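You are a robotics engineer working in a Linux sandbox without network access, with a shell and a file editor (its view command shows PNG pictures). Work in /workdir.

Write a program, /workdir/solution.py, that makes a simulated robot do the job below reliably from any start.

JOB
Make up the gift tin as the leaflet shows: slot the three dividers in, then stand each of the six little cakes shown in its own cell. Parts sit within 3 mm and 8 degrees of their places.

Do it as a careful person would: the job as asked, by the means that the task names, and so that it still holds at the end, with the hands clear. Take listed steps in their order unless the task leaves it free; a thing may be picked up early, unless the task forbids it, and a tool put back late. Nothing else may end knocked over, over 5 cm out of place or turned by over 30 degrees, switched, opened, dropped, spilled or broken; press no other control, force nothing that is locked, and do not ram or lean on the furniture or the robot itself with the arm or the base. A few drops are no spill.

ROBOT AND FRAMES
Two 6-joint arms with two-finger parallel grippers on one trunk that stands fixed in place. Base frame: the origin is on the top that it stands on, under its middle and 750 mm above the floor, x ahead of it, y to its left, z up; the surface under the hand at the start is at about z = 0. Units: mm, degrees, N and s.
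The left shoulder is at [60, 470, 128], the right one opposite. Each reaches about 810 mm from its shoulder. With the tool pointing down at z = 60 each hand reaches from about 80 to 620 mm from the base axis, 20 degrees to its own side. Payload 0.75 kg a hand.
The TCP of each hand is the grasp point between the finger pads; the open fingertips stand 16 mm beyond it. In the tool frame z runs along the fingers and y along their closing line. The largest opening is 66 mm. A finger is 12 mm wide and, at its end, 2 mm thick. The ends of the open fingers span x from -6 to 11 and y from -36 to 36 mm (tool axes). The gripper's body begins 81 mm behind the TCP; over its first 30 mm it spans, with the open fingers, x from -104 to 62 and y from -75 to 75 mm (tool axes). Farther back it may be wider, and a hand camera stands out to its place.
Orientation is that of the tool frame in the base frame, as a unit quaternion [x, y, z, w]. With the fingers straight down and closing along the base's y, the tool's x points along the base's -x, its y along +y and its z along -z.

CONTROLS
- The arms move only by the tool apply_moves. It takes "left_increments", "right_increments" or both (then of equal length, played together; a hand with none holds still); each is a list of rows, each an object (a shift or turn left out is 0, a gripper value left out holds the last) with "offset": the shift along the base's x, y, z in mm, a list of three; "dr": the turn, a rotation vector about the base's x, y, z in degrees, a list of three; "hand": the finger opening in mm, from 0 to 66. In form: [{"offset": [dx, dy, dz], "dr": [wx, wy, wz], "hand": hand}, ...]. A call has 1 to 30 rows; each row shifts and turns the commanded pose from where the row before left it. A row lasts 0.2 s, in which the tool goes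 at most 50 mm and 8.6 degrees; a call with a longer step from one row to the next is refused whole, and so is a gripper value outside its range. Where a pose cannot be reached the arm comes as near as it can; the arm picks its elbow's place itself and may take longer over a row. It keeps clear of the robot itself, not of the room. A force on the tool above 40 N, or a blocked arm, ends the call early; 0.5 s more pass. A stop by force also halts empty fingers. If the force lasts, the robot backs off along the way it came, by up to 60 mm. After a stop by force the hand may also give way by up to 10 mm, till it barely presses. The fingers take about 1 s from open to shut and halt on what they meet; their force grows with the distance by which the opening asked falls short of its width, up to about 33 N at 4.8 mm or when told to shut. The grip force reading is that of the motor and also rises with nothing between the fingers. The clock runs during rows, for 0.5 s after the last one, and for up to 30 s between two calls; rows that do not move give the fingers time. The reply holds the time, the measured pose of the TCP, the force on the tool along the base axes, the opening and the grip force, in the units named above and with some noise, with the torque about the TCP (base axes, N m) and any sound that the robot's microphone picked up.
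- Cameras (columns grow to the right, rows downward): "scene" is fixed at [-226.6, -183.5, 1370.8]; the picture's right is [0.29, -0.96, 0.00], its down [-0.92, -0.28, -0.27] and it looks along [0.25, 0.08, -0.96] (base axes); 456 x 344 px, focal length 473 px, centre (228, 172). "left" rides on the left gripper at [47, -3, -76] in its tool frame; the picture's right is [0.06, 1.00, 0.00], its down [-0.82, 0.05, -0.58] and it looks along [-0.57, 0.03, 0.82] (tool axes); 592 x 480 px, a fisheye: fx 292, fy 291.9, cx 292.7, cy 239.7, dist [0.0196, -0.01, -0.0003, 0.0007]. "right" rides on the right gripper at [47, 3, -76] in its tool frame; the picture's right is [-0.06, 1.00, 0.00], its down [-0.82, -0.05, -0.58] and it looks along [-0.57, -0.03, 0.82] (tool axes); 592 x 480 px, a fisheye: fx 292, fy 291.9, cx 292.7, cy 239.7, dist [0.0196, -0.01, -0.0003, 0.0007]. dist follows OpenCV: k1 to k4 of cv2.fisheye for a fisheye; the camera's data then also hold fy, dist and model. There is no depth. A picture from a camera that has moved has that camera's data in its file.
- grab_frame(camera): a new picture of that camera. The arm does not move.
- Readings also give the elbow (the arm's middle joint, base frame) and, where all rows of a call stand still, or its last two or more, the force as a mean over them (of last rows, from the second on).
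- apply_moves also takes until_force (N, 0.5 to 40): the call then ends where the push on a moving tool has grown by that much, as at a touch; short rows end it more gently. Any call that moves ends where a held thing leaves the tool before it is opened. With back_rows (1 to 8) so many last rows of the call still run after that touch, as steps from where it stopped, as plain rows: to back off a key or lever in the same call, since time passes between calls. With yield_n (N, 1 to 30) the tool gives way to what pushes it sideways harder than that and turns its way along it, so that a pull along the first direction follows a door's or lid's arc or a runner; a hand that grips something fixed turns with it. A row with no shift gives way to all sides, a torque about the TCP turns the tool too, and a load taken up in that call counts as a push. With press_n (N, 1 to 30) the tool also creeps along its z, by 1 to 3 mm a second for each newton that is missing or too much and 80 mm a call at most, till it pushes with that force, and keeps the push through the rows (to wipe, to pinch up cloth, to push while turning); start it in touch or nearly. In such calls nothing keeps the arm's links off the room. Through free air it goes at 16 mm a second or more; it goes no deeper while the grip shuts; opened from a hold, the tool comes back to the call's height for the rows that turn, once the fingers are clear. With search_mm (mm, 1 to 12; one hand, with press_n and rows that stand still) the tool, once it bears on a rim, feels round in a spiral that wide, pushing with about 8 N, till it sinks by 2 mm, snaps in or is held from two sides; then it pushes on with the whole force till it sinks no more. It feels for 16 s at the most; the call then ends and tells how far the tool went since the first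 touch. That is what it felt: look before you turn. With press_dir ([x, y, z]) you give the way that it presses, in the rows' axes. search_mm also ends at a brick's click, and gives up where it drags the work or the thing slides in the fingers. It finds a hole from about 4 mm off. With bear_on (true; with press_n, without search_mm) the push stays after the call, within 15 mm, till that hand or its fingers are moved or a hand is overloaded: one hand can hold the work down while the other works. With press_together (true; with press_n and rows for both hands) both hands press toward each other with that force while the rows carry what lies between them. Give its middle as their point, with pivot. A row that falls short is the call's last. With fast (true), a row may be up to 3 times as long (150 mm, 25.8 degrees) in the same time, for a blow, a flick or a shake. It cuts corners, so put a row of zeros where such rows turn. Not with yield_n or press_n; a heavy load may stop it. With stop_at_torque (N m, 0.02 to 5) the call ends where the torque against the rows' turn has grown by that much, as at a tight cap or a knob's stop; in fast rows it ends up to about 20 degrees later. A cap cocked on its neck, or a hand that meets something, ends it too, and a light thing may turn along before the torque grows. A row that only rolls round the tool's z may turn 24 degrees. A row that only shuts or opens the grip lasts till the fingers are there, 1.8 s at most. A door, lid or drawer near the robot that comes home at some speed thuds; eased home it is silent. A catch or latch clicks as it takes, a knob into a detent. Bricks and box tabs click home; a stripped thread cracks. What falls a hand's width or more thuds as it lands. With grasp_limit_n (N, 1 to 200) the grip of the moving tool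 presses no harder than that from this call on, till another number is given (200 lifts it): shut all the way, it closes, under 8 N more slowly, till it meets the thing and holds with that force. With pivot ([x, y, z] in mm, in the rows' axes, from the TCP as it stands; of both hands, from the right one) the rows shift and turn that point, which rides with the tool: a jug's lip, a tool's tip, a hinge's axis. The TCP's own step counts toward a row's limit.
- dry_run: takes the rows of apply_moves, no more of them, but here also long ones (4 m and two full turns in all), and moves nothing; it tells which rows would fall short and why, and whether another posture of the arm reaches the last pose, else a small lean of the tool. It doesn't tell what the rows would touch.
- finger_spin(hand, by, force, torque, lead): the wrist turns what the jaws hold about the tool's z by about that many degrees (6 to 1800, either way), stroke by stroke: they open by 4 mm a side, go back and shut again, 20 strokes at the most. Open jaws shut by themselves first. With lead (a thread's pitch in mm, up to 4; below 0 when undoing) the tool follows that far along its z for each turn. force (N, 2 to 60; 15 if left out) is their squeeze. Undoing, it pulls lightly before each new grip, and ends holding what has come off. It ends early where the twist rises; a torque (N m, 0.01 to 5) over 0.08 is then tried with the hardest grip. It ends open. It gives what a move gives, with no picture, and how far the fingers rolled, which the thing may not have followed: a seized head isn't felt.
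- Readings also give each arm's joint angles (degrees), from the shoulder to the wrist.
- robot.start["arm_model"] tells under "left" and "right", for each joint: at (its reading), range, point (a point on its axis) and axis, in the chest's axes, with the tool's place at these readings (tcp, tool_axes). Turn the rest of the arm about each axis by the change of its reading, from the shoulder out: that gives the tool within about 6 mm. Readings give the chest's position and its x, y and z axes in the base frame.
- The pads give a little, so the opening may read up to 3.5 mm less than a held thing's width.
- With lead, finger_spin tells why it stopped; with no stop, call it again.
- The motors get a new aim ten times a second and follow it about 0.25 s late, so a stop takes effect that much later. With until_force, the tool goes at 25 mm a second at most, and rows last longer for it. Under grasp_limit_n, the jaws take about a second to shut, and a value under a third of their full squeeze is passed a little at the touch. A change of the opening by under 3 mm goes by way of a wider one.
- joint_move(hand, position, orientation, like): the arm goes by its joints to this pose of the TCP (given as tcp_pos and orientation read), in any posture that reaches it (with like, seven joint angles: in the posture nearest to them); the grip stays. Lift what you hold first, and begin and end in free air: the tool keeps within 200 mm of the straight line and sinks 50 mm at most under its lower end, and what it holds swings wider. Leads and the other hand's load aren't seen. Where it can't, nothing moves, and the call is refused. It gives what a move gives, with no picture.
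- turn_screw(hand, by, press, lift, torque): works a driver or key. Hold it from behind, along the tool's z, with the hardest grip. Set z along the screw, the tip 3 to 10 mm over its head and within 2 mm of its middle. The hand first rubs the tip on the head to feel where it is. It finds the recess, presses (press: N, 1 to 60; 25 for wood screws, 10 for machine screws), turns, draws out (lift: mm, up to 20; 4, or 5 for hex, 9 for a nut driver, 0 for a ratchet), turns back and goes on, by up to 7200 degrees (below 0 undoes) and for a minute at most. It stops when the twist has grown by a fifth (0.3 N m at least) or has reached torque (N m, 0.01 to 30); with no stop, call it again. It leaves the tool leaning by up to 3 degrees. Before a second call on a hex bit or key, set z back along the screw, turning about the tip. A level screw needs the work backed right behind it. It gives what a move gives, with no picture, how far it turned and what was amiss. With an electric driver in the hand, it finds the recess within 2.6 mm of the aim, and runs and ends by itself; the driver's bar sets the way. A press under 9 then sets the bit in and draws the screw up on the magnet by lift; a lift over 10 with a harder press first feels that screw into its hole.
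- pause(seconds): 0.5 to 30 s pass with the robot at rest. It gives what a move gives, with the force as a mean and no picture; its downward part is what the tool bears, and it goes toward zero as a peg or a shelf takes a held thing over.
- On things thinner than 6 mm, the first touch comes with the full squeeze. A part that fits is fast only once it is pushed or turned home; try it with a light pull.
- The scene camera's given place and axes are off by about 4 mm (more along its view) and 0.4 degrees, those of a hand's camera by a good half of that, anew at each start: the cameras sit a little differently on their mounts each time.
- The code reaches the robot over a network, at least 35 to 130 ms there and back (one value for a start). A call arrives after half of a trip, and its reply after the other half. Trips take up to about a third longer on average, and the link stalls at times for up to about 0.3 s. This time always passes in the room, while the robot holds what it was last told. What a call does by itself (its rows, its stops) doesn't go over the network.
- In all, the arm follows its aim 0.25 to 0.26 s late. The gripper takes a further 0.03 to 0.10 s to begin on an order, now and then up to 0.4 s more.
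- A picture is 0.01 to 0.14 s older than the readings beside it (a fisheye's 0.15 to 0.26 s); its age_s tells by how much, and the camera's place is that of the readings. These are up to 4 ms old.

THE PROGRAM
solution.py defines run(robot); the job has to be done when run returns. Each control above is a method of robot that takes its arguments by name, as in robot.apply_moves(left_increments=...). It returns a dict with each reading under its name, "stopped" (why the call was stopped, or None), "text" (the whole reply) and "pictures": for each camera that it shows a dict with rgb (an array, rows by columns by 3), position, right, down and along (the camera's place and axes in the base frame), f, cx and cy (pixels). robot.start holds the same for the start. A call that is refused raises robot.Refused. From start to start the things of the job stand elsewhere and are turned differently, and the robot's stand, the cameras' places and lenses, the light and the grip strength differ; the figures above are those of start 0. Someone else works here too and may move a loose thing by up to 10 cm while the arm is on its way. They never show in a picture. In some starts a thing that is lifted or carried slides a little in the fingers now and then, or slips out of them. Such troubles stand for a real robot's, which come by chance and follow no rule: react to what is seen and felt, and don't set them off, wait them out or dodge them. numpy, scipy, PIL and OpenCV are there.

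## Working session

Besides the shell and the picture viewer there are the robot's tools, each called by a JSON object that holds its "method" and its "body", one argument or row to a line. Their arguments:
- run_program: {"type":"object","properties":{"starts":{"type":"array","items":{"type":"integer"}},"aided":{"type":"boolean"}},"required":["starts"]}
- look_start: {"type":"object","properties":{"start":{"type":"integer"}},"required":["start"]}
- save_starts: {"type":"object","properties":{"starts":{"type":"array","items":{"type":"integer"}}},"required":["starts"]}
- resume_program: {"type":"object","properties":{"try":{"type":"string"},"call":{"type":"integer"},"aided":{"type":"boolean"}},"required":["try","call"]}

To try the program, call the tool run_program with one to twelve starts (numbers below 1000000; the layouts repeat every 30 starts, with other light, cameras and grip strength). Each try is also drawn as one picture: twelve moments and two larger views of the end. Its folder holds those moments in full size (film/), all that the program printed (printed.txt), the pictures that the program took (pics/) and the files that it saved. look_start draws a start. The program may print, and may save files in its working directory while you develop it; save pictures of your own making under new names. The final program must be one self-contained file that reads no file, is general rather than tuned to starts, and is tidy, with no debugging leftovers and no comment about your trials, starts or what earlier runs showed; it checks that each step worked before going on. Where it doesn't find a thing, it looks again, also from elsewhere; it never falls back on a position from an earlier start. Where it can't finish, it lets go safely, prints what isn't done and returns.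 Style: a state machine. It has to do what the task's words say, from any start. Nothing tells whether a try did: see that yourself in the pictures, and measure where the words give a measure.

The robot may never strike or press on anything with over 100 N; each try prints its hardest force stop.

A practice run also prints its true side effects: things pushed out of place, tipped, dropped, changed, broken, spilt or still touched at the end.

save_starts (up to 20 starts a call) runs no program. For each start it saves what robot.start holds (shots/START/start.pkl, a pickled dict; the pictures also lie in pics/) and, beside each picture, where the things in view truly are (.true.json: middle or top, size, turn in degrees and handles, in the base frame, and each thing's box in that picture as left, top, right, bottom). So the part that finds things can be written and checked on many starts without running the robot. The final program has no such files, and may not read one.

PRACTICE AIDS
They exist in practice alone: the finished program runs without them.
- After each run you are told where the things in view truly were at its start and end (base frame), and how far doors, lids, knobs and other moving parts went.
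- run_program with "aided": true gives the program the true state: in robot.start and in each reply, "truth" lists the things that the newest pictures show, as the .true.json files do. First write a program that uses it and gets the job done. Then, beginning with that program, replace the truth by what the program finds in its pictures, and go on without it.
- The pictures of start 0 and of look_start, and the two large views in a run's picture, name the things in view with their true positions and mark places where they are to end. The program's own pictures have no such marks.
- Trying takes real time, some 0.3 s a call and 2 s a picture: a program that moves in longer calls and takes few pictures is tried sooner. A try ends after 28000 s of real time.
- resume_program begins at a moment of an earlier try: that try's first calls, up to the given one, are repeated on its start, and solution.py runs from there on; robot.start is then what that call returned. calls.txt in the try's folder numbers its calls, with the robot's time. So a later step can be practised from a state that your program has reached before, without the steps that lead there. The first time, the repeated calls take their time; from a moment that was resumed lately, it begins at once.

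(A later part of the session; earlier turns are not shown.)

{"method": "run_program", "body": {
  "starts": [311,312,314,315,164,174,176,180],
  "aided": true
}}

```text
start 311: the program ran to its end; ended at 1229 s after 520 calls; force stops 0; side effects: none; picture: runs/051_start311/film.png
truly, at the start (base frame, mm): long divider middle [290.0, 70.0, 21.0], turned -180.0 degrees; short divider middle [290.0, 120.0, 21.0], turned -180.0 degrees; short divider middle [290.0, 170.0, 21.0], turned -180.0 degrees; pink fondant cake middle [109.0, -110.0, 16.0], turned -157.0 degrees; chocolate truffle middle [361.0, -302.0, 25.0], turned 150.0 degrees; green macaron middle [126.0, -288.0, 17.0], turned 65.0 degrees; lemon fondant cake middle [395.0, -126.0, 24.0], turned 138.0 degrees; raspberry dome middle [218.0, -306.0, 24.0], turned 99.0 degrees; coconut ball middle [288.0, -305.0, 25.0], turned -143.0 degrees; gift tin middle [290.0, -95.0, 22.0], turned -90.0 degrees; blue pastry board middle [290.0, -95.0, 9.0], turned -90.0 degrees; gift tin leaflet middle [545.0, -94.0, 133.0], turned -87.0 degrees; purple macaron middle [218.0, -240.0, 23.0], turned 90.0 degrees; apricot dome middle [362.0, -240.0, 24.0], turned 72.0 degrees
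truly, at the end (base frame, mm): long divider middle [289.0, -97.0, 25.0], turned 90.0 degrees; short divider middle [288.0, -126.0, 25.0], turned 0.0 degrees; short divider middle [289.0, -68.0, 25.0], turned 0.0 degrees; pink fondant cake middle [317.0, -38.0, 28.0], turned 88.0 degrees; chocolate truffle middle [318.0, -97.0, 29.0], turned 56.0 degrees; green macaron middle [318.0, -155.0, 27.0], turned -176.0 degrees; lemon fondant cake middle [259.0, -39.0, 28.0], turned 89.0 degrees; raspberry dome middle [258.0, -97.0, 28.0], turned 9.0 degrees; coconut ball middle [258.0, -156.0, 29.0], turned 142.0 degrees; purple macaron middle [218.0, -240.0, 23.0], turned 90.0 degrees; apricot dome middle [362.0, -240.0, 24.0], turned 72.0 degrees; gift tin middle [289.0, -97.0, 22.0], turned -90.0 degrees; blue pastry board middle [290.0, -95.0, 9.0], turned -90.0 degrees; gift tin leaflet middle [545.0, -94.0, 133.0], turned -87.0 degrees
truly, parts that move: light switch rocker turns from -7 (shut) to 7 (open) degrees: 7 at the start, 7 to 7 on the way, 7 at the end
carry: right arm: stopped in row 8 (right hand): the held thing left the tool; the commanded pose is now the measured one
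carry: right arm: stopped in row 9 (right hand): the held thing left the tool; the commanded pose is now the measured one
carry: right arm: stopped in row 10 (right hand): the held thing left the tool; the commanded pose is now the measured one
The gift tin is made up.

start 312: the program ran to its end; ended at 845 s after 387 calls; force stops 0; side effects: none; picture: runs/051_start312/film.png
truly, at the start (base frame, mm): long divider middle [290.0, 70.0, 21.0], turned -180.0 degrees; short divider middle [290.0, 120.0, 21.0], turned -180.0 degrees; short divider middle [290.0, 170.0, 21.0], turned -180.0 degrees; pink fondant cake middle [218.0, -372.0, 24.0], turned 108.0 degrees; chocolate truffle middle [105.0, -237.0, 17.0], turned -12.0 degrees; green macaron middle [261.0, -290.0, 23.0], turned 102.0 degrees; lemon fondant cake middle [331.0, -309.0, 24.0], turned 71.0 degrees; raspberry dome middle [166.0, -189.0, 24.0], turned -156.0 degrees; coconut ball middle [290.0, -372.0, 25.0], turned 99.0 degrees; gift tin middle [290.0, -95.0, 22.0], turned -90.0 degrees; blue pastry board middle [290.0, -95.0, 9.0], turned -90.0 degrees; apricot dome middle [362.0, -240.0, 24.0], turned 72.0 degrees; purple macaron middle [218.0, -240.0, 23.0], turned 90.0 degrees; gift tin leaflet middle [569.0, -149.0, 133.0], turned -91.0 degrees
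truly, at the end (base frame, mm): long divider middle [294.0, -98.0, 25.0], turned 90.0 degrees; short divider middle [294.0, -128.0, 25.0], turned 0.0 degrees; short divider middle [294.0, -69.0, 25.0], turned 0.0 degrees; pink fondant cake middle [323.0, -39.0, 28.0], turned 90.0 degrees; chocolate truffle middle [322.0, -98.0, 29.0], turned -131.0 degrees; green macaron middle [323.0, -157.0, 27.0], turned 12.0 degrees; lemon fondant cake middle [264.0, -40.0, 28.0], turned 91.0 degrees; raspberry dome middle [263.0, -98.0, 28.0], turned 174.0 degrees; coconut ball middle [264.0, -156.0, 29.0], turned 23.0 degrees; apricot dome middle [362.0, -240.0, 24.0], turned 72.0 degrees; purple macaron middle [218.0, -240.0, 23.0], turned 90.0 degrees; gift tin middle [294.0, -98.0, 22.0], turned -90.0 degrees; blue pastry board middle [290.0, -95.0, 9.0], turned -90.0 degrees; gift tin leaflet middle [569.0, -149.0, 133.0], turned -91.0 degrees
truly, parts that move: light switch rocker turns from -7 (shut) to 7 (open) degrees: 7 at the start, 7 to 7 on the way, 7 at the end
The gift tin is made up.

start 314: the program ran to its end; ended at 990 s after 456 calls; force stops 0; side effects: none; picture: runs/051_start314/film.png
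truly, at the start (base frame, mm): long divider middle [190.0, 170.0, 21.0], turned -180.0 degrees; short divider middle [190.0, 220.0, 21.0], turned -180.0 degrees; short divider middle [190.0, 270.0, 21.0], turned -180.0 degrees; pink fondant cake middle [25.0, -68.0, 16.0], turned -131.0 degrees; chocolate truffle middle [65.0, -195.0, 25.0], turned 177.0 degrees; green macaron middle [286.0, -32.0, 23.0], turned -105.0 degrees; lemon fondant cake middle [262.0, -272.0, 24.0], turned 90.0 degrees; raspberry dome middle [199.0, -188.0, 24.0], turned 128.0 degrees; coconut ball middle [190.0, -272.0, 25.0], turned 99.0 degrees; gift tin middle [190.0, 5.0, 22.0], turned -90.0 degrees; gift tin leaflet middle [467.0, 67.0, 133.0], turned -91.0 degrees; blue pastry board middle [190.0, 5.0, 9.0], turned -90.0 degrees; apricot dome middle [262.0, -140.0, 24.0], turned 72.0 degrees; purple macaron middle [118.0, -140.0, 23.0], turned 90.0 degrees
truly, at the end (base frame, mm): long divider middle [191.0, 7.0, 25.0], turned 90.0 degrees; short divider middle [191.0, -23.0, 25.0], turned -180.0 degrees; short divider middle [190.0, 36.0, 25.0], turned -180.0 degrees; pink fondant cake middle [221.0, 67.0, 28.0], turned 91.0 degrees; chocolate truffle middle [220.0, 7.0, 29.0], turned 139.0 degrees; green macaron middle [221.0, -52.0, 27.0], turned -165.0 degrees; lemon fondant cake middle [161.0, 64.0, 28.0], turned -88.0 degrees; raspberry dome middle [162.0, 7.0, 28.0], turned 143.0 degrees; coconut ball middle [162.0, -52.0, 29.0], turned 129.0 degrees; apricot dome middle [262.0, -140.0, 24.0], turned 72.0 degrees; purple macaron middle [118.0, -140.0, 23.0], turned 90.0 degrees; gift tin leaflet middle [467.0, 67.0, 133.0], turned -91.0 degrees
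truly, parts that move: light switch rocker turns from -7 (shut) to 7 (open) degrees: 7 at the start, 7 to 7 on the way, 7 at the end
The gift tin is made up.

start 315: the program ran to its end; ended at 881 s after 425 calls; force stops 0; side effects: none; picture: runs/051_start315/film.png
truly, at the start (base frame, mm): long divider middle [340.0, 120.0, 21.0], turned -180.0 degrees; short divider middle [340.0, 170.0, 21.0], turned -180.0 degrees; short divider middle [340.0, 220.0, 21.0], turned -180.0 degrees; pink fondant cake middle [194.0, -69.0, 16.0], turned 7.0 degrees; chocolate truffle middle [75.0, -129.0, 17.0], turned -60.0 degrees; green macaron middle [412.0, -256.0, 23.0], turned 81.0 degrees; lemon fondant cake middle [412.0, -322.0, 24.0], turned 90.0 degrees; raspberry dome middle [346.0, -215.0, 24.0], turned 3.0 degrees; coconut ball middle [340.0, -322.0, 25.0], turned 99.0 degrees; gift tin middle [340.0, -45.0, 22.0], turned -90.0 degrees; blue pastry board middle [340.0, -45.0, 9.0], turned -90.0 degrees; purple macaron middle [268.0, -190.0, 23.0], turned 90.0 degrees; apricot dome middle [412.0, -190.0, 24.0], turned 72.0 degrees; gift tin leaflet middle [603.0, -59.0, 133.0], turned -95.0 degrees
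truly, at the end (base frame, mm): long divider middle [339.0, -52.0, 25.0], turned 91.0 degrees; short divider middle [340.0, -81.0, 25.0], turned -179.0 degrees; short divider middle [339.0, -22.0, 25.0], turned 1.0 degrees; pink fondant cake middle [369.0, 8.0, 28.0], turned -89.0 degrees; chocolate truffle middle [369.0, -50.0, 29.0], turned 170.0 degrees; green macaron middle [370.0, -110.0, 27.0], turned -8.0 degrees; lemon fondant cake middle [309.0, 6.0, 28.0], turned 90.0 degrees; raspberry dome middle [309.0, -52.0, 28.0], turned -85.0 degrees; coconut ball middle [311.0, -110.0, 29.0], turned 115.0 degrees; purple macaron middle [268.0, -190.0, 23.0], turned 90.0 degrees; apricot dome middle [412.0, -190.0, 24.0], turned 72.0 degrees; gift tin middle [339.0, -51.0, 22.0], turned -89.0 degrees; blue pastry board middle [340.0, -45.0, 9.0], turned -90.0 degrees
slot_in: the long divider caught on the tin
carry: left arm: stopped in row 10 (left hand): the held thing left the tool; the commanded pose is now the measured one
The gift tin is made up.

start 164: the program ran to its end; ended at 1027 s after 449 calls; force stops 0; side effects: none; picture: runs/051_start164/film.png
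truly, at the start (base frame, mm): long divider middle [190.0, 170.0, 21.0], turned -180.0 degrees; short divider middle [190.0, 220.0, 21.0], turned -180.0 degrees; short divider middle [190.0, 270.0, 21.0], turned -180.0 degrees; pink fondant cake middle [25.0, -68.0, 16.0], turned -131.0 degrees; chocolate truffle middle [65.0, -195.0, 25.0], turned 177.0 degrees; green macaron middle [286.0, -32.0, 23.0], turned -105.0 degrees; lemon fondant cake middle [262.0, -272.0, 24.0], turned 90.0 degrees; raspberry dome middle [199.0, -188.0, 24.0], turned 128.0 degrees; coconut ball middle [190.0, -272.0, 25.0], turned 99.0 degrees; gift tin leaflet middle [467.0, 67.0, 133.0], turned -91.0 degrees; gift tin middle [190.0, 5.0, 22.0], turned -90.0 degrees; blue pastry board middle [190.0, 5.0, 9.0], turned -90.0 degrees; apricot dome middle [262.0, -140.0, 24.0], turned 72.0 degrees; purple macaron middle [118.0, -140.0, 23.0], turned 90.0 degrees
truly, at the end (base frame, mm): long divider middle [191.0, 1.0, 25.0], turned 90.0 degrees; short divider middle [191.0, -28.0, 25.0], turned -180.0 degrees; short divider middle [190.0, 31.0, 25.0], turned -180.0 degrees; pink fondant cake middle [220.0, 62.0, 27.0], turned 90.0 degrees; chocolate truffle middle [220.0, 3.0, 29.0], turned 42.0 degrees; green macaron middle [219.0, -56.0, 27.0], turned -165.0 degrees; lemon fondant cake middle [162.0, 62.0, 28.0], turned 91.0 degrees; raspberry dome middle [160.0, 3.0, 28.0], turned 54.0 degrees; coconut ball middle [161.0, -56.0, 29.0], turned 122.0 degrees; apricot dome middle [262.0, -140.0, 24.0], turned 72.0 degrees; purple macaron middle [118.0, -140.0, 23.0], turned 90.0 degrees; gift tin leaflet middle [467.0, 67.0, 133.0], turned -91.0 degrees
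truly, parts that move: light switch rocker turns from -7 (shut) to 7 (open) degrees: 7 at the start, 7 to 7 on the way, 7 at the end
The gift tin is made up.

start 174: the program ran to its end; ended at 979 s after 447 calls; force stops 0; side effects: none; picture: runs/051_start174/film.png
truly, at the start (base frame, mm): long divider middle [290.0, 170.0, 21.0], turned -180.0 degrees; short divider middle [290.0, 220.0, 21.0], turned -180.0 degrees; short divider middle [290.0, 270.0, 21.0], turned -180.0 degrees; pink fondant cake middle [218.0, -272.0, 24.0], turned 108.0 degrees; chocolate truffle middle [165.0, -99.0, 25.0], turned -113.0 degrees; green macaron middle [303.0, -128.0, 23.0], turned 179.0 degrees; lemon fondant cake middle [126.0, -192.0, 16.0], turned 7.0 degrees; raspberry dome middle [379.0, -198.0, 24.0], turned 147.0 degrees; coconut ball middle [290.0, -272.0, 25.0], turned 99.0 degrees; gift tin middle [290.0, 5.0, 22.0], turned -90.0 degrees; blue pastry board middle [290.0, 5.0, 9.0], turned -90.0 degrees; gift tin leaflet middle [553.0, 30.0, 133.0], turned -92.0 degrees; apricot dome middle [362.0, -140.0, 24.0], turned 72.0 degrees; purple macaron middle [218.0, -140.0, 23.0], turned 90.0 degrees
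truly, at the end (base frame, mm): long divider middle [290.0, 5.0, 25.0], turned 90.0 degrees; short divider middle [291.0, -24.0, 25.0], turned 180.0 degrees; short divider middle [291.0, 34.0, 25.0], turned 180.0 degrees; pink fondant cake middle [320.0, 63.0, 28.0], turned 88.0 degrees; chocolate truffle middle [320.0, 5.0, 29.0], turned -146.0 degrees; green macaron middle [320.0, -54.0, 27.0], turned 103.0 degrees; lemon fondant cake middle [261.0, 64.0, 28.0], turned -91.0 degrees; raspberry dome middle [260.0, 5.0, 28.0], turned 131.0 degrees; coconut ball middle [261.0, -53.0, 29.0], turned -171.0 degrees; purple macaron middle [218.0, -140.0, 23.0], turned 90.0 degrees; apricot dome middle [362.0, -140.0, 24.0], turned 72.0 degrees
The gift tin is made up.

start 176: the program ran to its end; ended at 903 s after 429 calls; force stops 0; side effects: none; picture: runs/051_start176/film.png
truly, at the start (base frame, mm): long divider middle [340.0, 120.0, 21.0], turned -180.0 degrees; short divider middle [340.0, 170.0, 21.0], turned -180.0 degrees; short divider middle [340.0, 220.0, 21.0], turned -180.0 degrees; pink fondant cake middle [268.0, -322.0, 24.0], turned 108.0 degrees; chocolate truffle middle [351.0, -193.0, 25.0], turned 48.0 degrees; green macaron middle [382.0, -251.0, 23.0], turned -6.0 degrees; lemon fondant cake middle [439.0, -103.0, 24.0], turned 173.0 degrees; raspberry dome middle [226.0, -253.0, 24.0], turned 134.0 degrees; coconut ball middle [177.0, -158.0, 16.0], turned 85.0 degrees; apricot dome middle [412.0, -190.0, 24.0], turned 72.0 degrees; purple macaron middle [268.0, -190.0, 23.0], turned 90.0 degrees; gift tin middle [340.0, -45.0, 22.0], turned -90.0 degrees; blue pastry board middle [340.0, -45.0, 9.0], turned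 -90.0 degrees; gift tin leaflet middle [594.0, 10.0, 133.0], turned -91.0 degrees
truly, at the end (base frame, mm): long divider middle [340.0, -43.0, 25.0], turned 90.0 degrees; short divider middle [340.0, -72.0, 25.0], turned 180.0 degrees; short divider middle [341.0, -13.0, 25.0], turned 180.0 degrees; pink fondant cake middle [370.0, 18.0, 28.0], turned 90.0 degrees; chocolate truffle middle [369.0, -42.0, 29.0], turned -44.0 degrees; green macaron middle [369.0, -100.0, 27.0], turned -81.0 degrees; lemon fondant cake middle [311.0, 17.0, 28.0], turned 91.0 degrees; raspberry dome middle [310.0, -42.0, 28.0], turned 29.0 degrees; coconut ball middle [311.0, -101.0, 29.0], turned -36.0 degrees; purple macaron middle [268.0, -190.0, 23.0], turned 90.0 degrees; apricot dome middle [412.0, -190.0, 24.0], turned 72.0 degrees; gift tin middle [340.0, -42.0, 22.0], turned -90.0 degrees; blue pastry board middle [340.0, -45.0, 9.0], turned -90.0 degrees
The gift tin is made up.

start 180: the program ran to its end; ended at 900 s after 392 calls; force stops 0; side effects: none; picture: runs/051_start180/film.png
truly, at the start (base frame, mm): long divider middle [190.0, 120.0, 21.0], turned -180.0 degrees; short divider middle [190.0, 170.0, 21.0], turned -180.0 degrees; short divider middle [190.0, 220.0, 21.0], turned -180.0 degrees; pink fondant cake middle [91.0, -248.0, 24.0], turned 2.0 degrees; chocolate truffle middle [35.0, -137.0, 18.0], turned 28.0 degrees; green macaron middle [262.0, -256.0, 23.0], turned 81.0 degrees; lemon fondant cake middle [262.0, -322.0, 24.0], turned 90.0 degrees; raspberry dome middle [194.0, -193.0, 24.0], turned 165.0 degrees; coconut ball middle [188.0, -253.0, 25.0], turned -17.0 degrees; gift tin leaflet middle [451.0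, -47.0, 133.0], turned -95.0 degrees; gift tin middle [190.0, -45.0, 22.0], turned -90.0 degrees; blue pastry board middle [190.0, -45.0, 9.0], turned -90.0 degrees; apricot dome middle [262.0, -190.0, 24.0], turned 72.0 degrees; purple macaron middle [118.0, -190.0, 23.0], turned 90.0 degrees
truly, at the end (base frame, mm): long divider middle [190.0, -43.0, 25.0], turned 90.0 degrees; short divider middle [190.0, -72.0, 25.0], turned 0.0 degrees; short divider middle [190.0, -13.0, 25.0], turned 180.0 degrees; pink fondant cake middle [219.0, 16.0, 28.0], turned -88.0 degrees; chocolate truffle middle [219.0, -44.0, 29.0], turned 78.0 degrees; green macaron middle [219.0, -102.0, 27.0], turned -9.0 degrees; lemon fondant cake middle [159.0, 15.0, 28.0], turned 91.0 degrees; raspberry dome middle [159.0, -43.0, 28.0], turned 180.0 degrees; coconut ball middle [160.0, -102.0, 29.0], turned -124.0 degrees; apricot dome middle [262.0, -190.0, 24.0], turned 72.0 degrees; purple macaron middle [118.0, -190.0, 23.0], turned 90.0 degrees; gift tin leaflet middle [451.0, -47.0, 133.0], turned -95.0 degrees; gift tin middle [190.0, -43.0, 22.0], turned -90.0 degrees; blue pastry board middle [190.0, -45.0, 9.0], turned -90.0 degrees
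truly, parts that move: light switch rocker turns from -7 (shut) to 7 (open) degrees: 7 at the start, 7 to 7 on the way, 7 at the end
carry: right arm: stopped in row 5 (right hand): the held thing left the tool; the commanded pose is now the measured one
The gift tin is made up.
```

```bash
cd /workdir; python dev/report.py 051; for s in 311 315 180; do echo == $s; grep -n "PLAN\|GRIP \|TROUBLE\|MISFIT" runs/051_start$s/trace.txt | grep -v STATE | cut -c1-190; done
```

```text
051_start164 picks 14 [449 p119] real 1210.28 cpu 176.05 MB 172 tin +0 -3 +0° err 1.1 1.1 1.1 1.8 1.1 1.1
051_start174 picks 12 [447 p118] real 1175.15 cpu 167.42 MB 182 tin +1 +0 +0° err 1.1 0.5 0.5 0.5 1.5 1.1
051_start176 picks 11 [429 p111] real 1093.68 cpu 159.42 MB 172 tin +0 +3 +0° err 1.1 0.5 1.1 0.5 0.5 0.5
051_start180 picks 12 [392 p104] real 1116.13 cpu 171.21 MB 171 tin +0 +2 +0° err 0.5 1.1 0.5 1.8 1.5 0.5
     [307 p84] TROUBLE right arm: stopped in row 5 (right hand): the held thing left the tool; the commanded pose is now the measured one
051_start311 picks 17 [520 p136] real 1497.26 cpu 294.18 MB 180 tin -1 -2 +0° err 1.5 0.5 1.1 1.1 1.5 1.5
     [288 p84] TROUBLE right arm: stopped in row 8 (right hand): the held thing left the tool; the commanded pose is now the measured one
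     [326 p91] TROUBLE right arm: stopped in row 9 (right hand): the held thing left the tool; the commanded pose is now the measured one
     [361 p98] TROUBLE right arm: stopped in row 10 (right hand): the held thing left the tool; the commanded pose is now the measured one
051_start312 picks 10 [387 p106] real 1020.77 cpu 144.38 MB 171 tin +4 -3 +0° err 0.5 1.5 0.5 1.1 1.5 1.1
051_start314 picks 12 [456 p115] real 1118.69 cpu 172.95 MB 182 tin +1 +2 +0° err 1.1 0.5 0.5 2.1 0.5 0.5
051_start315 picks 11 [425 p114] real 1058.74 cpu 145.39 MB 171 tin -1 -6 +1° err 1.6 0.7 0.7 1.6 0.7 0.7
     [49 p20] TROUBLE the long divider caught on the tin
     [210 p62] TROUBLE left arm: stopped in row 10 (left hand): the held thing left the tool; the commanded pose is now the measured one
== 311
112:[34 p14] MISFIT long divider 117.43 <165.6 0.1 -4.0 y-90.0 t2.1>
115:[34 p14] PLAN left <296.2 62.4 40.1 y-179.0 t159.8> 28 <299.6 -101.4 44.1 y90.3 t160.0> <299.6 -103.9 25.0 y-89.7 t0.0>
120:[40 p15] GRIP 1.20 33.00 [-0.0 -0.7 0.4 -0.1 -0.2 0.1]
197:[73 p25] MISFIT long divider 1.19 <-0.4 -0.5 -1.1 y-0.2 t0.3>
215:[80 p27] MISFIT short divider 246.07 <-0.2 246.0 -5.3 y-0.1 t0.3>
218:[80 p27] PLAN left <328.9 111.6 36.8 y-179.8 t160.3> 28 <269.2 -75.6 42.0 y0.2 t160.0> <299.6 -75.4 25.0 y-179.8 t0.0>
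223:[86 p28] GRIP 1.20 32.70 [0.9 -0.4 0.0 -0.1 -0.3 0.2]
299:[119 p38] MISFIT short divider 57.80 <0.1 57.7 -0.1 y179.9 t0.0>
302:[119 p38] PLAN right <324.4 -76.1 43.9 y-179.9 t180.0> 28 <324.5 -133.8 44.0 y-179.8 t180.0> <299.5 -133.9 25.0 y-179.8 t0.0>
307:[126 p39] GRIP 1.20 32.80 [0.2 -0.3 0.1 -0.0 0.0 0.1]
376:[153 p47] MISFIT short divider 1.45 <-0.5 -1.0 -0.1 y-179.6 t1.4>
388:[159 p49] MISFIT short divider 237.66 <0.3 237.3 -5.0 y-179.7 t0.2>
391:[159 p49] PLAN left <328.7 161.5 37.0 y-179.7 t160.1> 28 <267.3 -75.8 42.0 y-0.1 t160.0> <297.6 -75.9 25.0 y-0.1 t0.0>
396:[166 p50] GRIP 1.20 33.00 [-0.4 0.3 0.7 0.0 0.1 -0.1]
476:[205 p62] MISFIT short divider 1.74 <-0.1 -1.6 -0.4 y0.1 t0.1>
509:[209 p64] MISFIT pink fondant 222.87 <-210.2 -73.2 -11.9 y-67.0 t0.0>
512:[209 p64] PLAN right <116.2 -116.0 24.1 y-67.2 t180.0> 48 <330.9 -46.5 36.0 y179.8 t180.0> <327.8 -46.5 28.0 y179.8 t0.0>
518:[218 p65] GRIP 29.20 2.90 [0.1 0.7 0.5 0.2 0.0 -0.2]
563:[239 p70] MISFIT pink fondant 1.38 <-1.4 0.2 0.2 y-2.4 t0.0>
657:[249 p75] MISFIT chocolate truffle 209.42 <43.9 -204.7 -3.9 y0.1 t0.0>
660:[249 p75] PLAN right <373.3 -308.3 35.6 y-135.0 t180.0> 52 <330.0 -107.9 39.5 y134.9 t180.0> <327.8 -105.7 28.0 y-90.1 t0.0>
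666:[256 p76] GRIP 32.70 4.10 [-0.5 -0.8 0.1 -0.2 -0.0 0.1]
705:[276 p81] MISFIT chocolate truffle 0.23 <0.0 0.2 -0.2 y0.2 t0.0>
725:[281 p83] MISFIT green macaron 235.00 <-193.0 -133.6 -11.2 y-3.1 t94.1>
728:[281 p83] PLAN right <125.0 -297.0 24.4 y-3.3 t145.0> 52 <132.0 -204.2 26.1 y180.0 t125.0> <139.6 -204.2 16.9 y-0.0 t4.1>
732:[287 p84] GRIP 32.90 3.60 [-0.2 0.2 -0.2 -0.1 0.2 0.2]
735:[288 p84] TROUBLE right arm: stopped in row 8 (right hand): the held thing left the tool; the commanded pose is now the measured one
756:[296 p86] MISFIT green macaron 241.67 <-207.2 -123.6 -13.2 y101.2 t177.6>
760:[296 p86] PLAN right <124.6 -281.3 23.9 y-124.2 t155.0> 52 <76.6 -169.7 29.5 y-118.2 t135.0> <79.4 -164.4 19.2 y130.2 t111.7>
764:[302 p87] GRIP 32.90 4.10 [-0.1 -0.5 0.4 0.1 0.0 -0.1]
793:[318 p90] MISFIT green macaron 249.73 <-249.4 -5.1 -10.8 y63.5 t81.1>
796:[318 p90] PLAN right <82.0 -162.1 26.3 y-116.6 t155.0> 52 <131.7 -144.2 25.4 y180.0 t125.0> <139.4 -144.2 16.3 y-0.0 t1.1>
800:[325 p91] GRIP 32.90 2.10 [-0.8 -0.8 0.6 -0.2 -0.1 -0.0]
803:[326 p91] TROUBLE right arm: stopped in row 9 (right hand): the held thing left the tool; the commanded pose is now the measured one
837:[334 p93] MISFIT green macaron 243.55 <-242.9 12.1 -12.5 y146.6 t178.3>
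841:[334 p93] PLAN right <85.1 -143.7 24.7 y-93.6 t155.0> 52 <85.4 -164.3 29.5 y1.6 t135.0> <79.4 -164.4 19.1 y-101.4 t110.8>
845:[340 p94] GRIP 33.10 3.40 [-0.1 -0.7 0.0 -0.0 -0.0 0.0]
874:[354 p97] MISFIT green macaron 240.42 <-240.1 -5.0 -10.8 y-179.0 t85.2>
877:[354 p97] PLAN right <79.9 -169.2 26.3 y0.9 t155.0> 52 <131.7 -144.2 26.3 y180.0 t125.0> <139.4 -144.2 17.2 y-0.0 t5.2>
881:[360 p98] GRIP 32.90 4.10 [-0.3 0.2 0.6 0.1 0.1 0.1]
884:[361 p98] TROUBLE right arm: stopped in row 10 (right hand): the held thing left the tool; the commanded pose is now the measured one
905:[369 p100] MISFIT green macaron 242.39 <-242.2 -1.9 -8.3 y18.8 t141.5>
909:[369 p100] PLAN right <77.6 -167.6 30.0 y18.7 t165.0> 52 <99.6 -204.4 31.1 y-90.0 t165.0> <99.6 -204.4 19.2 y-90.0 t111.5>
913:[377 p101] GRIP 31.30 4.50 [-0.0 -1.1 0.2 -0.2 -0.1 0.1]
946:[393 p104] MISFIT green macaron 234.57 <-228.8 -50.3 -11.0 y-96.6 t94.4>
949:[393 p104] PLAN right <97.3 -205.0 24.7 y-96.8 t145.0> 52 <131.8 -164.2 26.1 y-180.0 t125.0> <139.4 -164.2 17.0 y0.0 t4.4>
953:[399 p105] GRIP 32.90 4.00 [0.3 -0.4 0.9 0.1 -0.1 -0.0]
995:[412 p108] MISFIT green macaron 189.93 <-189.6 1.1 -11.8 y-0.0 t0.0>
998:[412 p108] PLAN right <139.2 -161.4 27.7 y-150.0 t180.0> 52 <328.3 -166.3 39.5 y135.0 t180.0> <326.1 -164.1 28.0 y-75.0 t0.0>
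1004:[418 p109] GRIP 33.10 4.20 [-1.3 -1.0 0.5 -0.2 0.1 -0.0]
1049:[434 p113] MISFIT green macaron 1.26 <-0.5 1.1 0.1 y0.2 t0.0>
1074:[438 p115] MISFIT lemon fondant 161.64 <136.0 -87.3 -3.8 y48.2 t0.0>
1077:[438 p115] PLAN right <406.8 -131.6 32.2 y-132.0 t180.0> 48 <272.2 -46.1 36.0 y179.8 t180.0> <269.1 -46.1 28.0 y-0.2 t0.0>
1083:[444 p116] GRIP 29.20 7.90 [-0.6 -0.2 0.7 0.1 -0.1 -0.0]
1129:[465 p121] MISFIT lemon fondant 1.29 <-0.7 -1.1 -0.1 y-0.6 t0.0>
1158:[470 p123] MISFIT raspberry dome 213.67 <-40.3 -209.8 -3.7 y0.2 t0.0>
1161:[470 p123] PLAN right <229.9 -313.0 35.8 y-135.0 t180.0> 52 <270.9 -107.8 39.5 y134.8 t180.0> <268.7 -105.6 28.0 y-90.2 t0.0>
1167:[476 p124] GRIP 31.50 2.90 [-0.9 -0.6 -0.8 -0.1 0.2 -0.4]
1205:[491 p128] MISFIT raspberry dome 1.41 <-1.4 0.0 0.1 y0.2 t0.0>
1231:[495 p130] MISFIT coconut ball 152.40 <30.3 -149.3 -3.8 y0.1 t0.0>
1234:[495 p130] PLAN right <300.8 -312.3 35.7 y-150.0 t180.0> 52 <270.3 -166.6 39.5 y134.9 t180.0> <268.1 -164.4 28.0 y-75.1 t0.0>
1240:[503 p131] GRIP 30.60 5.80 [-0.7 -0.2 -2.0 -0.2 0.4 -0.1]
1275:[517 p135] MISFIT coconut ball 1.32 <-1.3 0.3 -0.1 y0.2 t0.0>
== 315
89:[28 p13] MISFIT long divider 116.95 <164.8 0.2 -5.5 y-89.9 t2.4>
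92:[28 p13] PLAN left <341.2 107.4 38.6 y-178.9 t159.8> 28 <344.3 -55.6 44.1 y90.1 t160.0> <344.3 -58.2 25.0 y-89.9 t0.0>
97:[35 p14] GRIP 1.10 32.20 [0.5 -0.7 0.1 -0.2 -0.3 -0.2]
125:[49 p20] TROUBLE the long divider caught on the tin
184:[76 p28] MISFIT long divider 1.45 <0.6 -0.5 -1.0 y179.5 t0.4>
198:[83 p30] MISFIT short divider 247.88 <-0.3 247.6 -5.7 y179.8 t1.2>
201:[83 p30] PLAN left <314.9 157.3 38.3 y-179.9 t178.8> 28 <316.2 -31.8 44.0 y-179.7 t180.0> <345.1 -31.6 25.0 y-179.7 t0.0>
206:[90 p31] GRIP 1.10 32.30 [1.0 -0.9 -2.0 -0.0 -0.1 -0.0]
271:[120 p39] MISFIT short divider 59.60 <-0.0 59.5 1.1 y179.9 t0.5>
274:[120 p39] PLAN right <316.4 -32.1 45.1 y-179.5 t179.5> 28 <317.0 -91.5 44.0 y-179.4 t180.0> <345.9 -91.2 25.0 y-179.4 t0.0>
279:[131 p40] GRIP 1.10 32.30 [-0.6 -0.5 0.7 -0.2 0.2 0.1]
349:[155 p48] MISFIT short divider 1.62 <-0.1 -0.1 -1.1 y179.2 t0.9>
361:[161 p50] MISFIT short divider 241.93 <2.9 240.7 -5.4 y-1.1 t0.7>
364:[161 p50] PLAN left <371.3 206.6 38.1 y179.6 t170.5> 28 <315.9 -34.1 43.2 y0.7 t170.0> <343.7 -33.8 25.0 y-179.3 t0.0>
369:[168 p51] GRIP 1.10 31.90 [1.1 -0.6 0.0 -0.1 -0.2 0.1]
439:[196 p59] MISFIT short divider 0.97 <0.4 -0.3 0.7 y179.9 t0.5>
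471:[200 p61] MISFIT pink fondant 191.05 <-175.7 -74.1 -11.9 y-83.4 t0.0>
474:[200 p61] PLAN left <194.7 -82.0 24.1 y7.6 t180.0> 48 <372.2 -7.5 36.0 y91.0 t180.0> <372.1 -4.4 28.0 y1.0 t0.0>
480:[209 p62] GRIP 29.30 3.00 [0.5 -0.9 -0.2 -0.1 0.0 0.1]
483:[210 p62] TROUBLE left arm: stopped in row 10 (left hand): the held thing left the tool; the commanded pose is now the measured one
525:[218 p64] MISFIT pink fondant 192.40 <-176.7 -75.1 -11.9 y-83.3 t0.0>
528:[218 p64] PLAN left <199.9 -82.1 24.1 y-172.1 t180.0> 48 <372.1 -7.1 36.0 y91.1 t180.0> <372.0 -4.0 28.0 y-178.9 t0.0>
534:[227 p65] GRIP 29.30 2.50 [-0.3 0.9 0.4 0.3 -0.1 -0.0]
588:[258 p71] MISFIT pink fondant 0.51 <0.5 -0.1 0.1 y0.8 t0.0>
604:[262 p73] MISFIT chocolate truffle 307.51 <-298.3 -73.7 -11.8 y-1.0 t0.0>
607:[262 p73] PLAN right <76.6 -139.0 27.7 y-90.0 t180.0> 52 <375.8 -65.4 39.5 y136.0 t180.0> <373.6 -63.2 28.0 y-134.0 t0.0>
613:[270 p74] GRIP 32.70 4.90 [0.2 -0.9 -0.8 -0.4 -0.0 -0.2]
671:[295 p80] MISFIT chocolate truffle 0.30 <-0.2 0.2 -0.1 y-0.9 t0.0>
708:[299 p82] MISFIT green macaron 151.69 <39.4 -146.4 -4.0 y-0.9 t0.0>
711:[299 p82] PLAN right <418.2 -266.6 35.5 y-135.0 t180.0> 52 <376.4 -125.2 39.5 y135.9 t180.0> <374.2 -123.0 28.0 y-89.1 t0.0>
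717:[308 p83] GRIP 31.90 4.30 [-0.2 -0.0 -0.6 0.1 -0.0 -0.2]
771:[332 p89] MISFIT green macaron 0.54 <0.0 0.5 0.0 y-0.9 t0.0>
796:[336 p91] MISFIT lemon fondant 346.35 <97.8 -332.2 -4.2 y-1.6 t0.0>
799:[336 p91] PLAN right <416.4 -333.3 31.8 y-90.7 t180.0> 48 <313.1 -2.7 36.0 y-89.1 t180.0> <313.1 -5.8 28.0 y0.9 t0.0>
805:[343 p92] GRIP 29.30 2.60 [0.9 0.4 -0.0 0.1 0.1 -0.1]
841:[362 p97] MISFIT lemon fondant 1.12 <0.3 -1.1 -0.1 y-0.4 t0.0>
870:[366 p99] MISFIT raspberry dome 166.80 <33.1 -163.4 -3.9 y-1.0 t0.0>
873:[366 p99] PLAN right <352.2 -225.7 35.6 y-135.0 t180.0> 52 <316.3 -67.2 39.5 y136.0 t180.0> <314.1 -65.0 28.0 y-89.0 t0.0>
879:[373 p100] GRIP 31.90 3.70 [0.8 -0.1 0.0 -0.1 -0.2 0.3]
917:[388 p104] MISFIT raspberry dome 1.05 <-1.0 0.2 0.0 y-0.9 t0.0>
939:[392 p106] MISFIT coconut ball 214.05 <25.7 -212.5 -3.7 y-0.9 t0.0>
942:[392 p106] PLAN right <346.8 -334.2 35.8 y-150.0 t180.0> 52 <317.2 -121.5 39.5 y-134.1 t180.0> <315.0 -123.7 28.0 y15.9 t0.0>
948:[401 p107] GRIP 30.80 4.10 [-0.1 0.4 -1.3 -0.1 0.3 -0.3]
995:[422 p113] MISFIT coconut ball 1.10 <0.3 1.1 -0.1 y-1.0 t0.0>
== 180
88:[29 p13] MISFIT long divider 117.54 <165.4 0.2 -4.9 y-90.1 t1.6>
91:[29 p13] PLAN left <200.8 120.5 39.1 y179.9 t178.4> 28 <198.1 -47.4 44.0 y90.0 t180.0> <198.1 -44.3 25.0 y-90.0 t0.0>
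96:[35 p14] GRIP 1.20 32.70 [-0.2 0.7 0.6 0.0 -0.1 -0.2]
160:[62 p22] MISFIT long divider 1.08 <0.2 -0.1 -1.4 y-179.9 t0.0>
174:[69 p24] MISFIT short divider 245.51 <-0.3 245.4 -5.6 y0.1 t0.8>
177:[69 p24] PLAN left <223.0 171.2 38.4 y-180.0 t179.2> 28 <173.0 -74.0 44.0 y-0.0 t180.0> <198.1 -74.0 25.0 y180.0 t0.0>
182:[78 p25] GRIP 1.20 32.60 [-0.9 0.4 0.0 -0.0 0.2 -0.3]
253:[104 p33] MISFIT short divider 1.31 <-0.0 0.6 1.4 y180.0 t0.7>
265:[109 p35] MISFIT short divider 235.41 <0.3 235.2 -5.2 y-179.8 t1.3>
268:[109 p35] PLAN left <223.1 221.2 38.8 y-179.8 t178.7> 28 <222.8 -13.6 44.0 y-180.0 t180.0> <197.7 -13.7 25.0 y-180.0 t0.0>
273:[117 p36] GRIP 1.20 32.70 [0.8 0.6 0.0 0.1 -0.1 0.1]
343:[147 p46] MISFIT short divider 2.02 <-0.6 -0.8 -1.9 y179.6 t0.2>
376:[153 p48] MISFIT pink fondant 293.63 <-128.6 -263.9 -4.4 y91.6 t0.0>
379:[153 p48] PLAN right <97.9 -244.1 31.6 y-88.4 t180.0> 48 <229.8 16.7 36.0 y180.0 t180.0> <226.7 16.7 28.0 y-0.0 t0.0>
385:[163 p49] GRIP 29.10 2.50 [0.1 -0.4 0.1 -0.2 -0.1 -0.0]
419:[179 p53] MISFIT pink fondant 0.86 <-0.6 0.0 0.1 y2.3 t0.0>
448:[184 p55] MISFIT chocolate truffle 204.44 <-181.3 -93.8 -10.5 y174.1 t78.9>
451:[184 p55] PLAN right <38.1 -135.4 26.6 y-6.0 t155.0> 52 <30.0 -124.0 25.4 y180.0 t125.0> <37.7 -124.0 16.3 y0.0 t1.1>
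455:[190 p56] GRIP 32.60 4.70 [0.7 -0.7 -0.6 -0.3 0.0 0.2]
496:[204 p59] MISFIT chocolate truffle 202.06 <-184.4 -81.8 -12.4 y0.0 t0.0>
499:[204 p59] PLAN right <39.1 -123.1 27.1 y-15.0 t180.0> 52 <228.7 -40.1 39.5 y-135.0 t180.0> <226.5 -42.2 28.0 y-120.0 t0.0>
505:[210 p60] GRIP 32.50 5.50 [-0.3 -0.8 0.5 0.0 0.1 0.2]
559:[233 p66] MISFIT chocolate truffle 0.97 <-0.3 -0.9 -0.1 y0.0 t0.0>
592:[237 p68] MISFIT green macaron 159.63 <42.2 -153.9 -4.2 y-0.1 t0.0>
595:[237 p68] PLAN right <271.9 -253.2 35.3 y-135.0 t180.0> 52 <229.5 -103.8 39.5 y135.1 t180.0> <227.3 -101.6 28.0 y-89.9 t0.0>
601:[243 p69] GRIP 31.00 4.50 [0.8 -0.2 -0.2 -0.1 -0.2 -0.1]
648:[261 p74] MISFIT green macaron 0.65 <-0.3 0.6 0.0 y0.1 t0.0>
673:[265 p76] MISFIT lemon fondant 353.37 <101.5 -338.5 -4.1 y-0.1 t0.0>
676:[265 p76] PLAN right <273.0 -321.7 31.9 y179.9 t180.0> 48 <171.2 16.7 36.0 y-179.9 t180.0> <168.1 16.7 28.0 y0.1 t0.0>
682:[272 p77] GRIP 28.40 3.40 [0.1 -0.6 -0.2 -0.1 0.1 -0.1]
718:[293 p81] MISFIT lemon fondant 1.76 <-1.4 -1.1 -0.1 y0.6 t0.0>
747:[298 p83] MISFIT raspberry dome 153.56 <33.5 -149.8 -3.8 y0.1 t0.0>
750:[298 p83] PLAN right <203.2 -189.7 35.7 y-120.0 t180.0> 52 <170.6 -40.3 39.5 y-135.1 t180.0> <168.4 -42.5 28.0 y-15.1 t0.0>
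756:[305 p84] GRIP 32.00 2.80 [-0.5 0.5 0.4 -0.2 0.0 0.0]
759:[307 p84] TROUBLE right arm: stopped in row 5 (right hand): the held thing left the tool; the commanded pose is now the measured one
797:[315 p86] MISFIT raspberry dome 162.42 <34.3 -158.7 -4.4 y-36.4 t108.5>
800:[315 p86] PLAN right <195.5 -195.5 31.2 y-36.4 t145.0> 52 <281.5 -310.6 36.6 y-60.0 t125.0> <277.7 -304.0 27.5 y120.0 t18.5>
804:[322 p87] GRIP 30.50 4.00 [1.1 0.4 0.6 0.1 -0.1 -0.3]
842:[337 p90] MISFIT raspberry dome 288.21 <110.2 -266.3 -3.6 y0.1 t0.0>
845:[337 p90] PLAN right <280.9 -307.1 35.9 y-150.0 t180.0> 52 <170.7 -39.9 39.5 y-135.1 t180.0> <168.5 -42.1 28.0 y14.9 t0.0>
851:[343 p91] GRIP 29.10 6.80 [-0.1 -0.0 -0.2 0.2 0.2 0.1]
899:[363 p96] MISFIT raspberry dome 1.27 <-1.2 0.4 0.0 y0.0 t0.0>
925:[368 p98] MISFIT coconut ball 153.60 <27.4 -151.1 -4.0 y0.1 t0.0>
928:[368 p98] PLAN right <197.2 -249.5 35.5 y-120.0 t180.0> 52 <170.7 -103.2 39.5 y134.9 t180.0> <168.5 -101.0 28.0 y-105.1 t0.0>
934:[374 p99] GRIP 32.80 4.30 [-0.6 -0.1 0.5 -0.1 0.1 0.1]
969:[389 p103] MISFIT coconut ball 0.64 <-0.5 0.4 -0.1 y0.1 t0.0>
```

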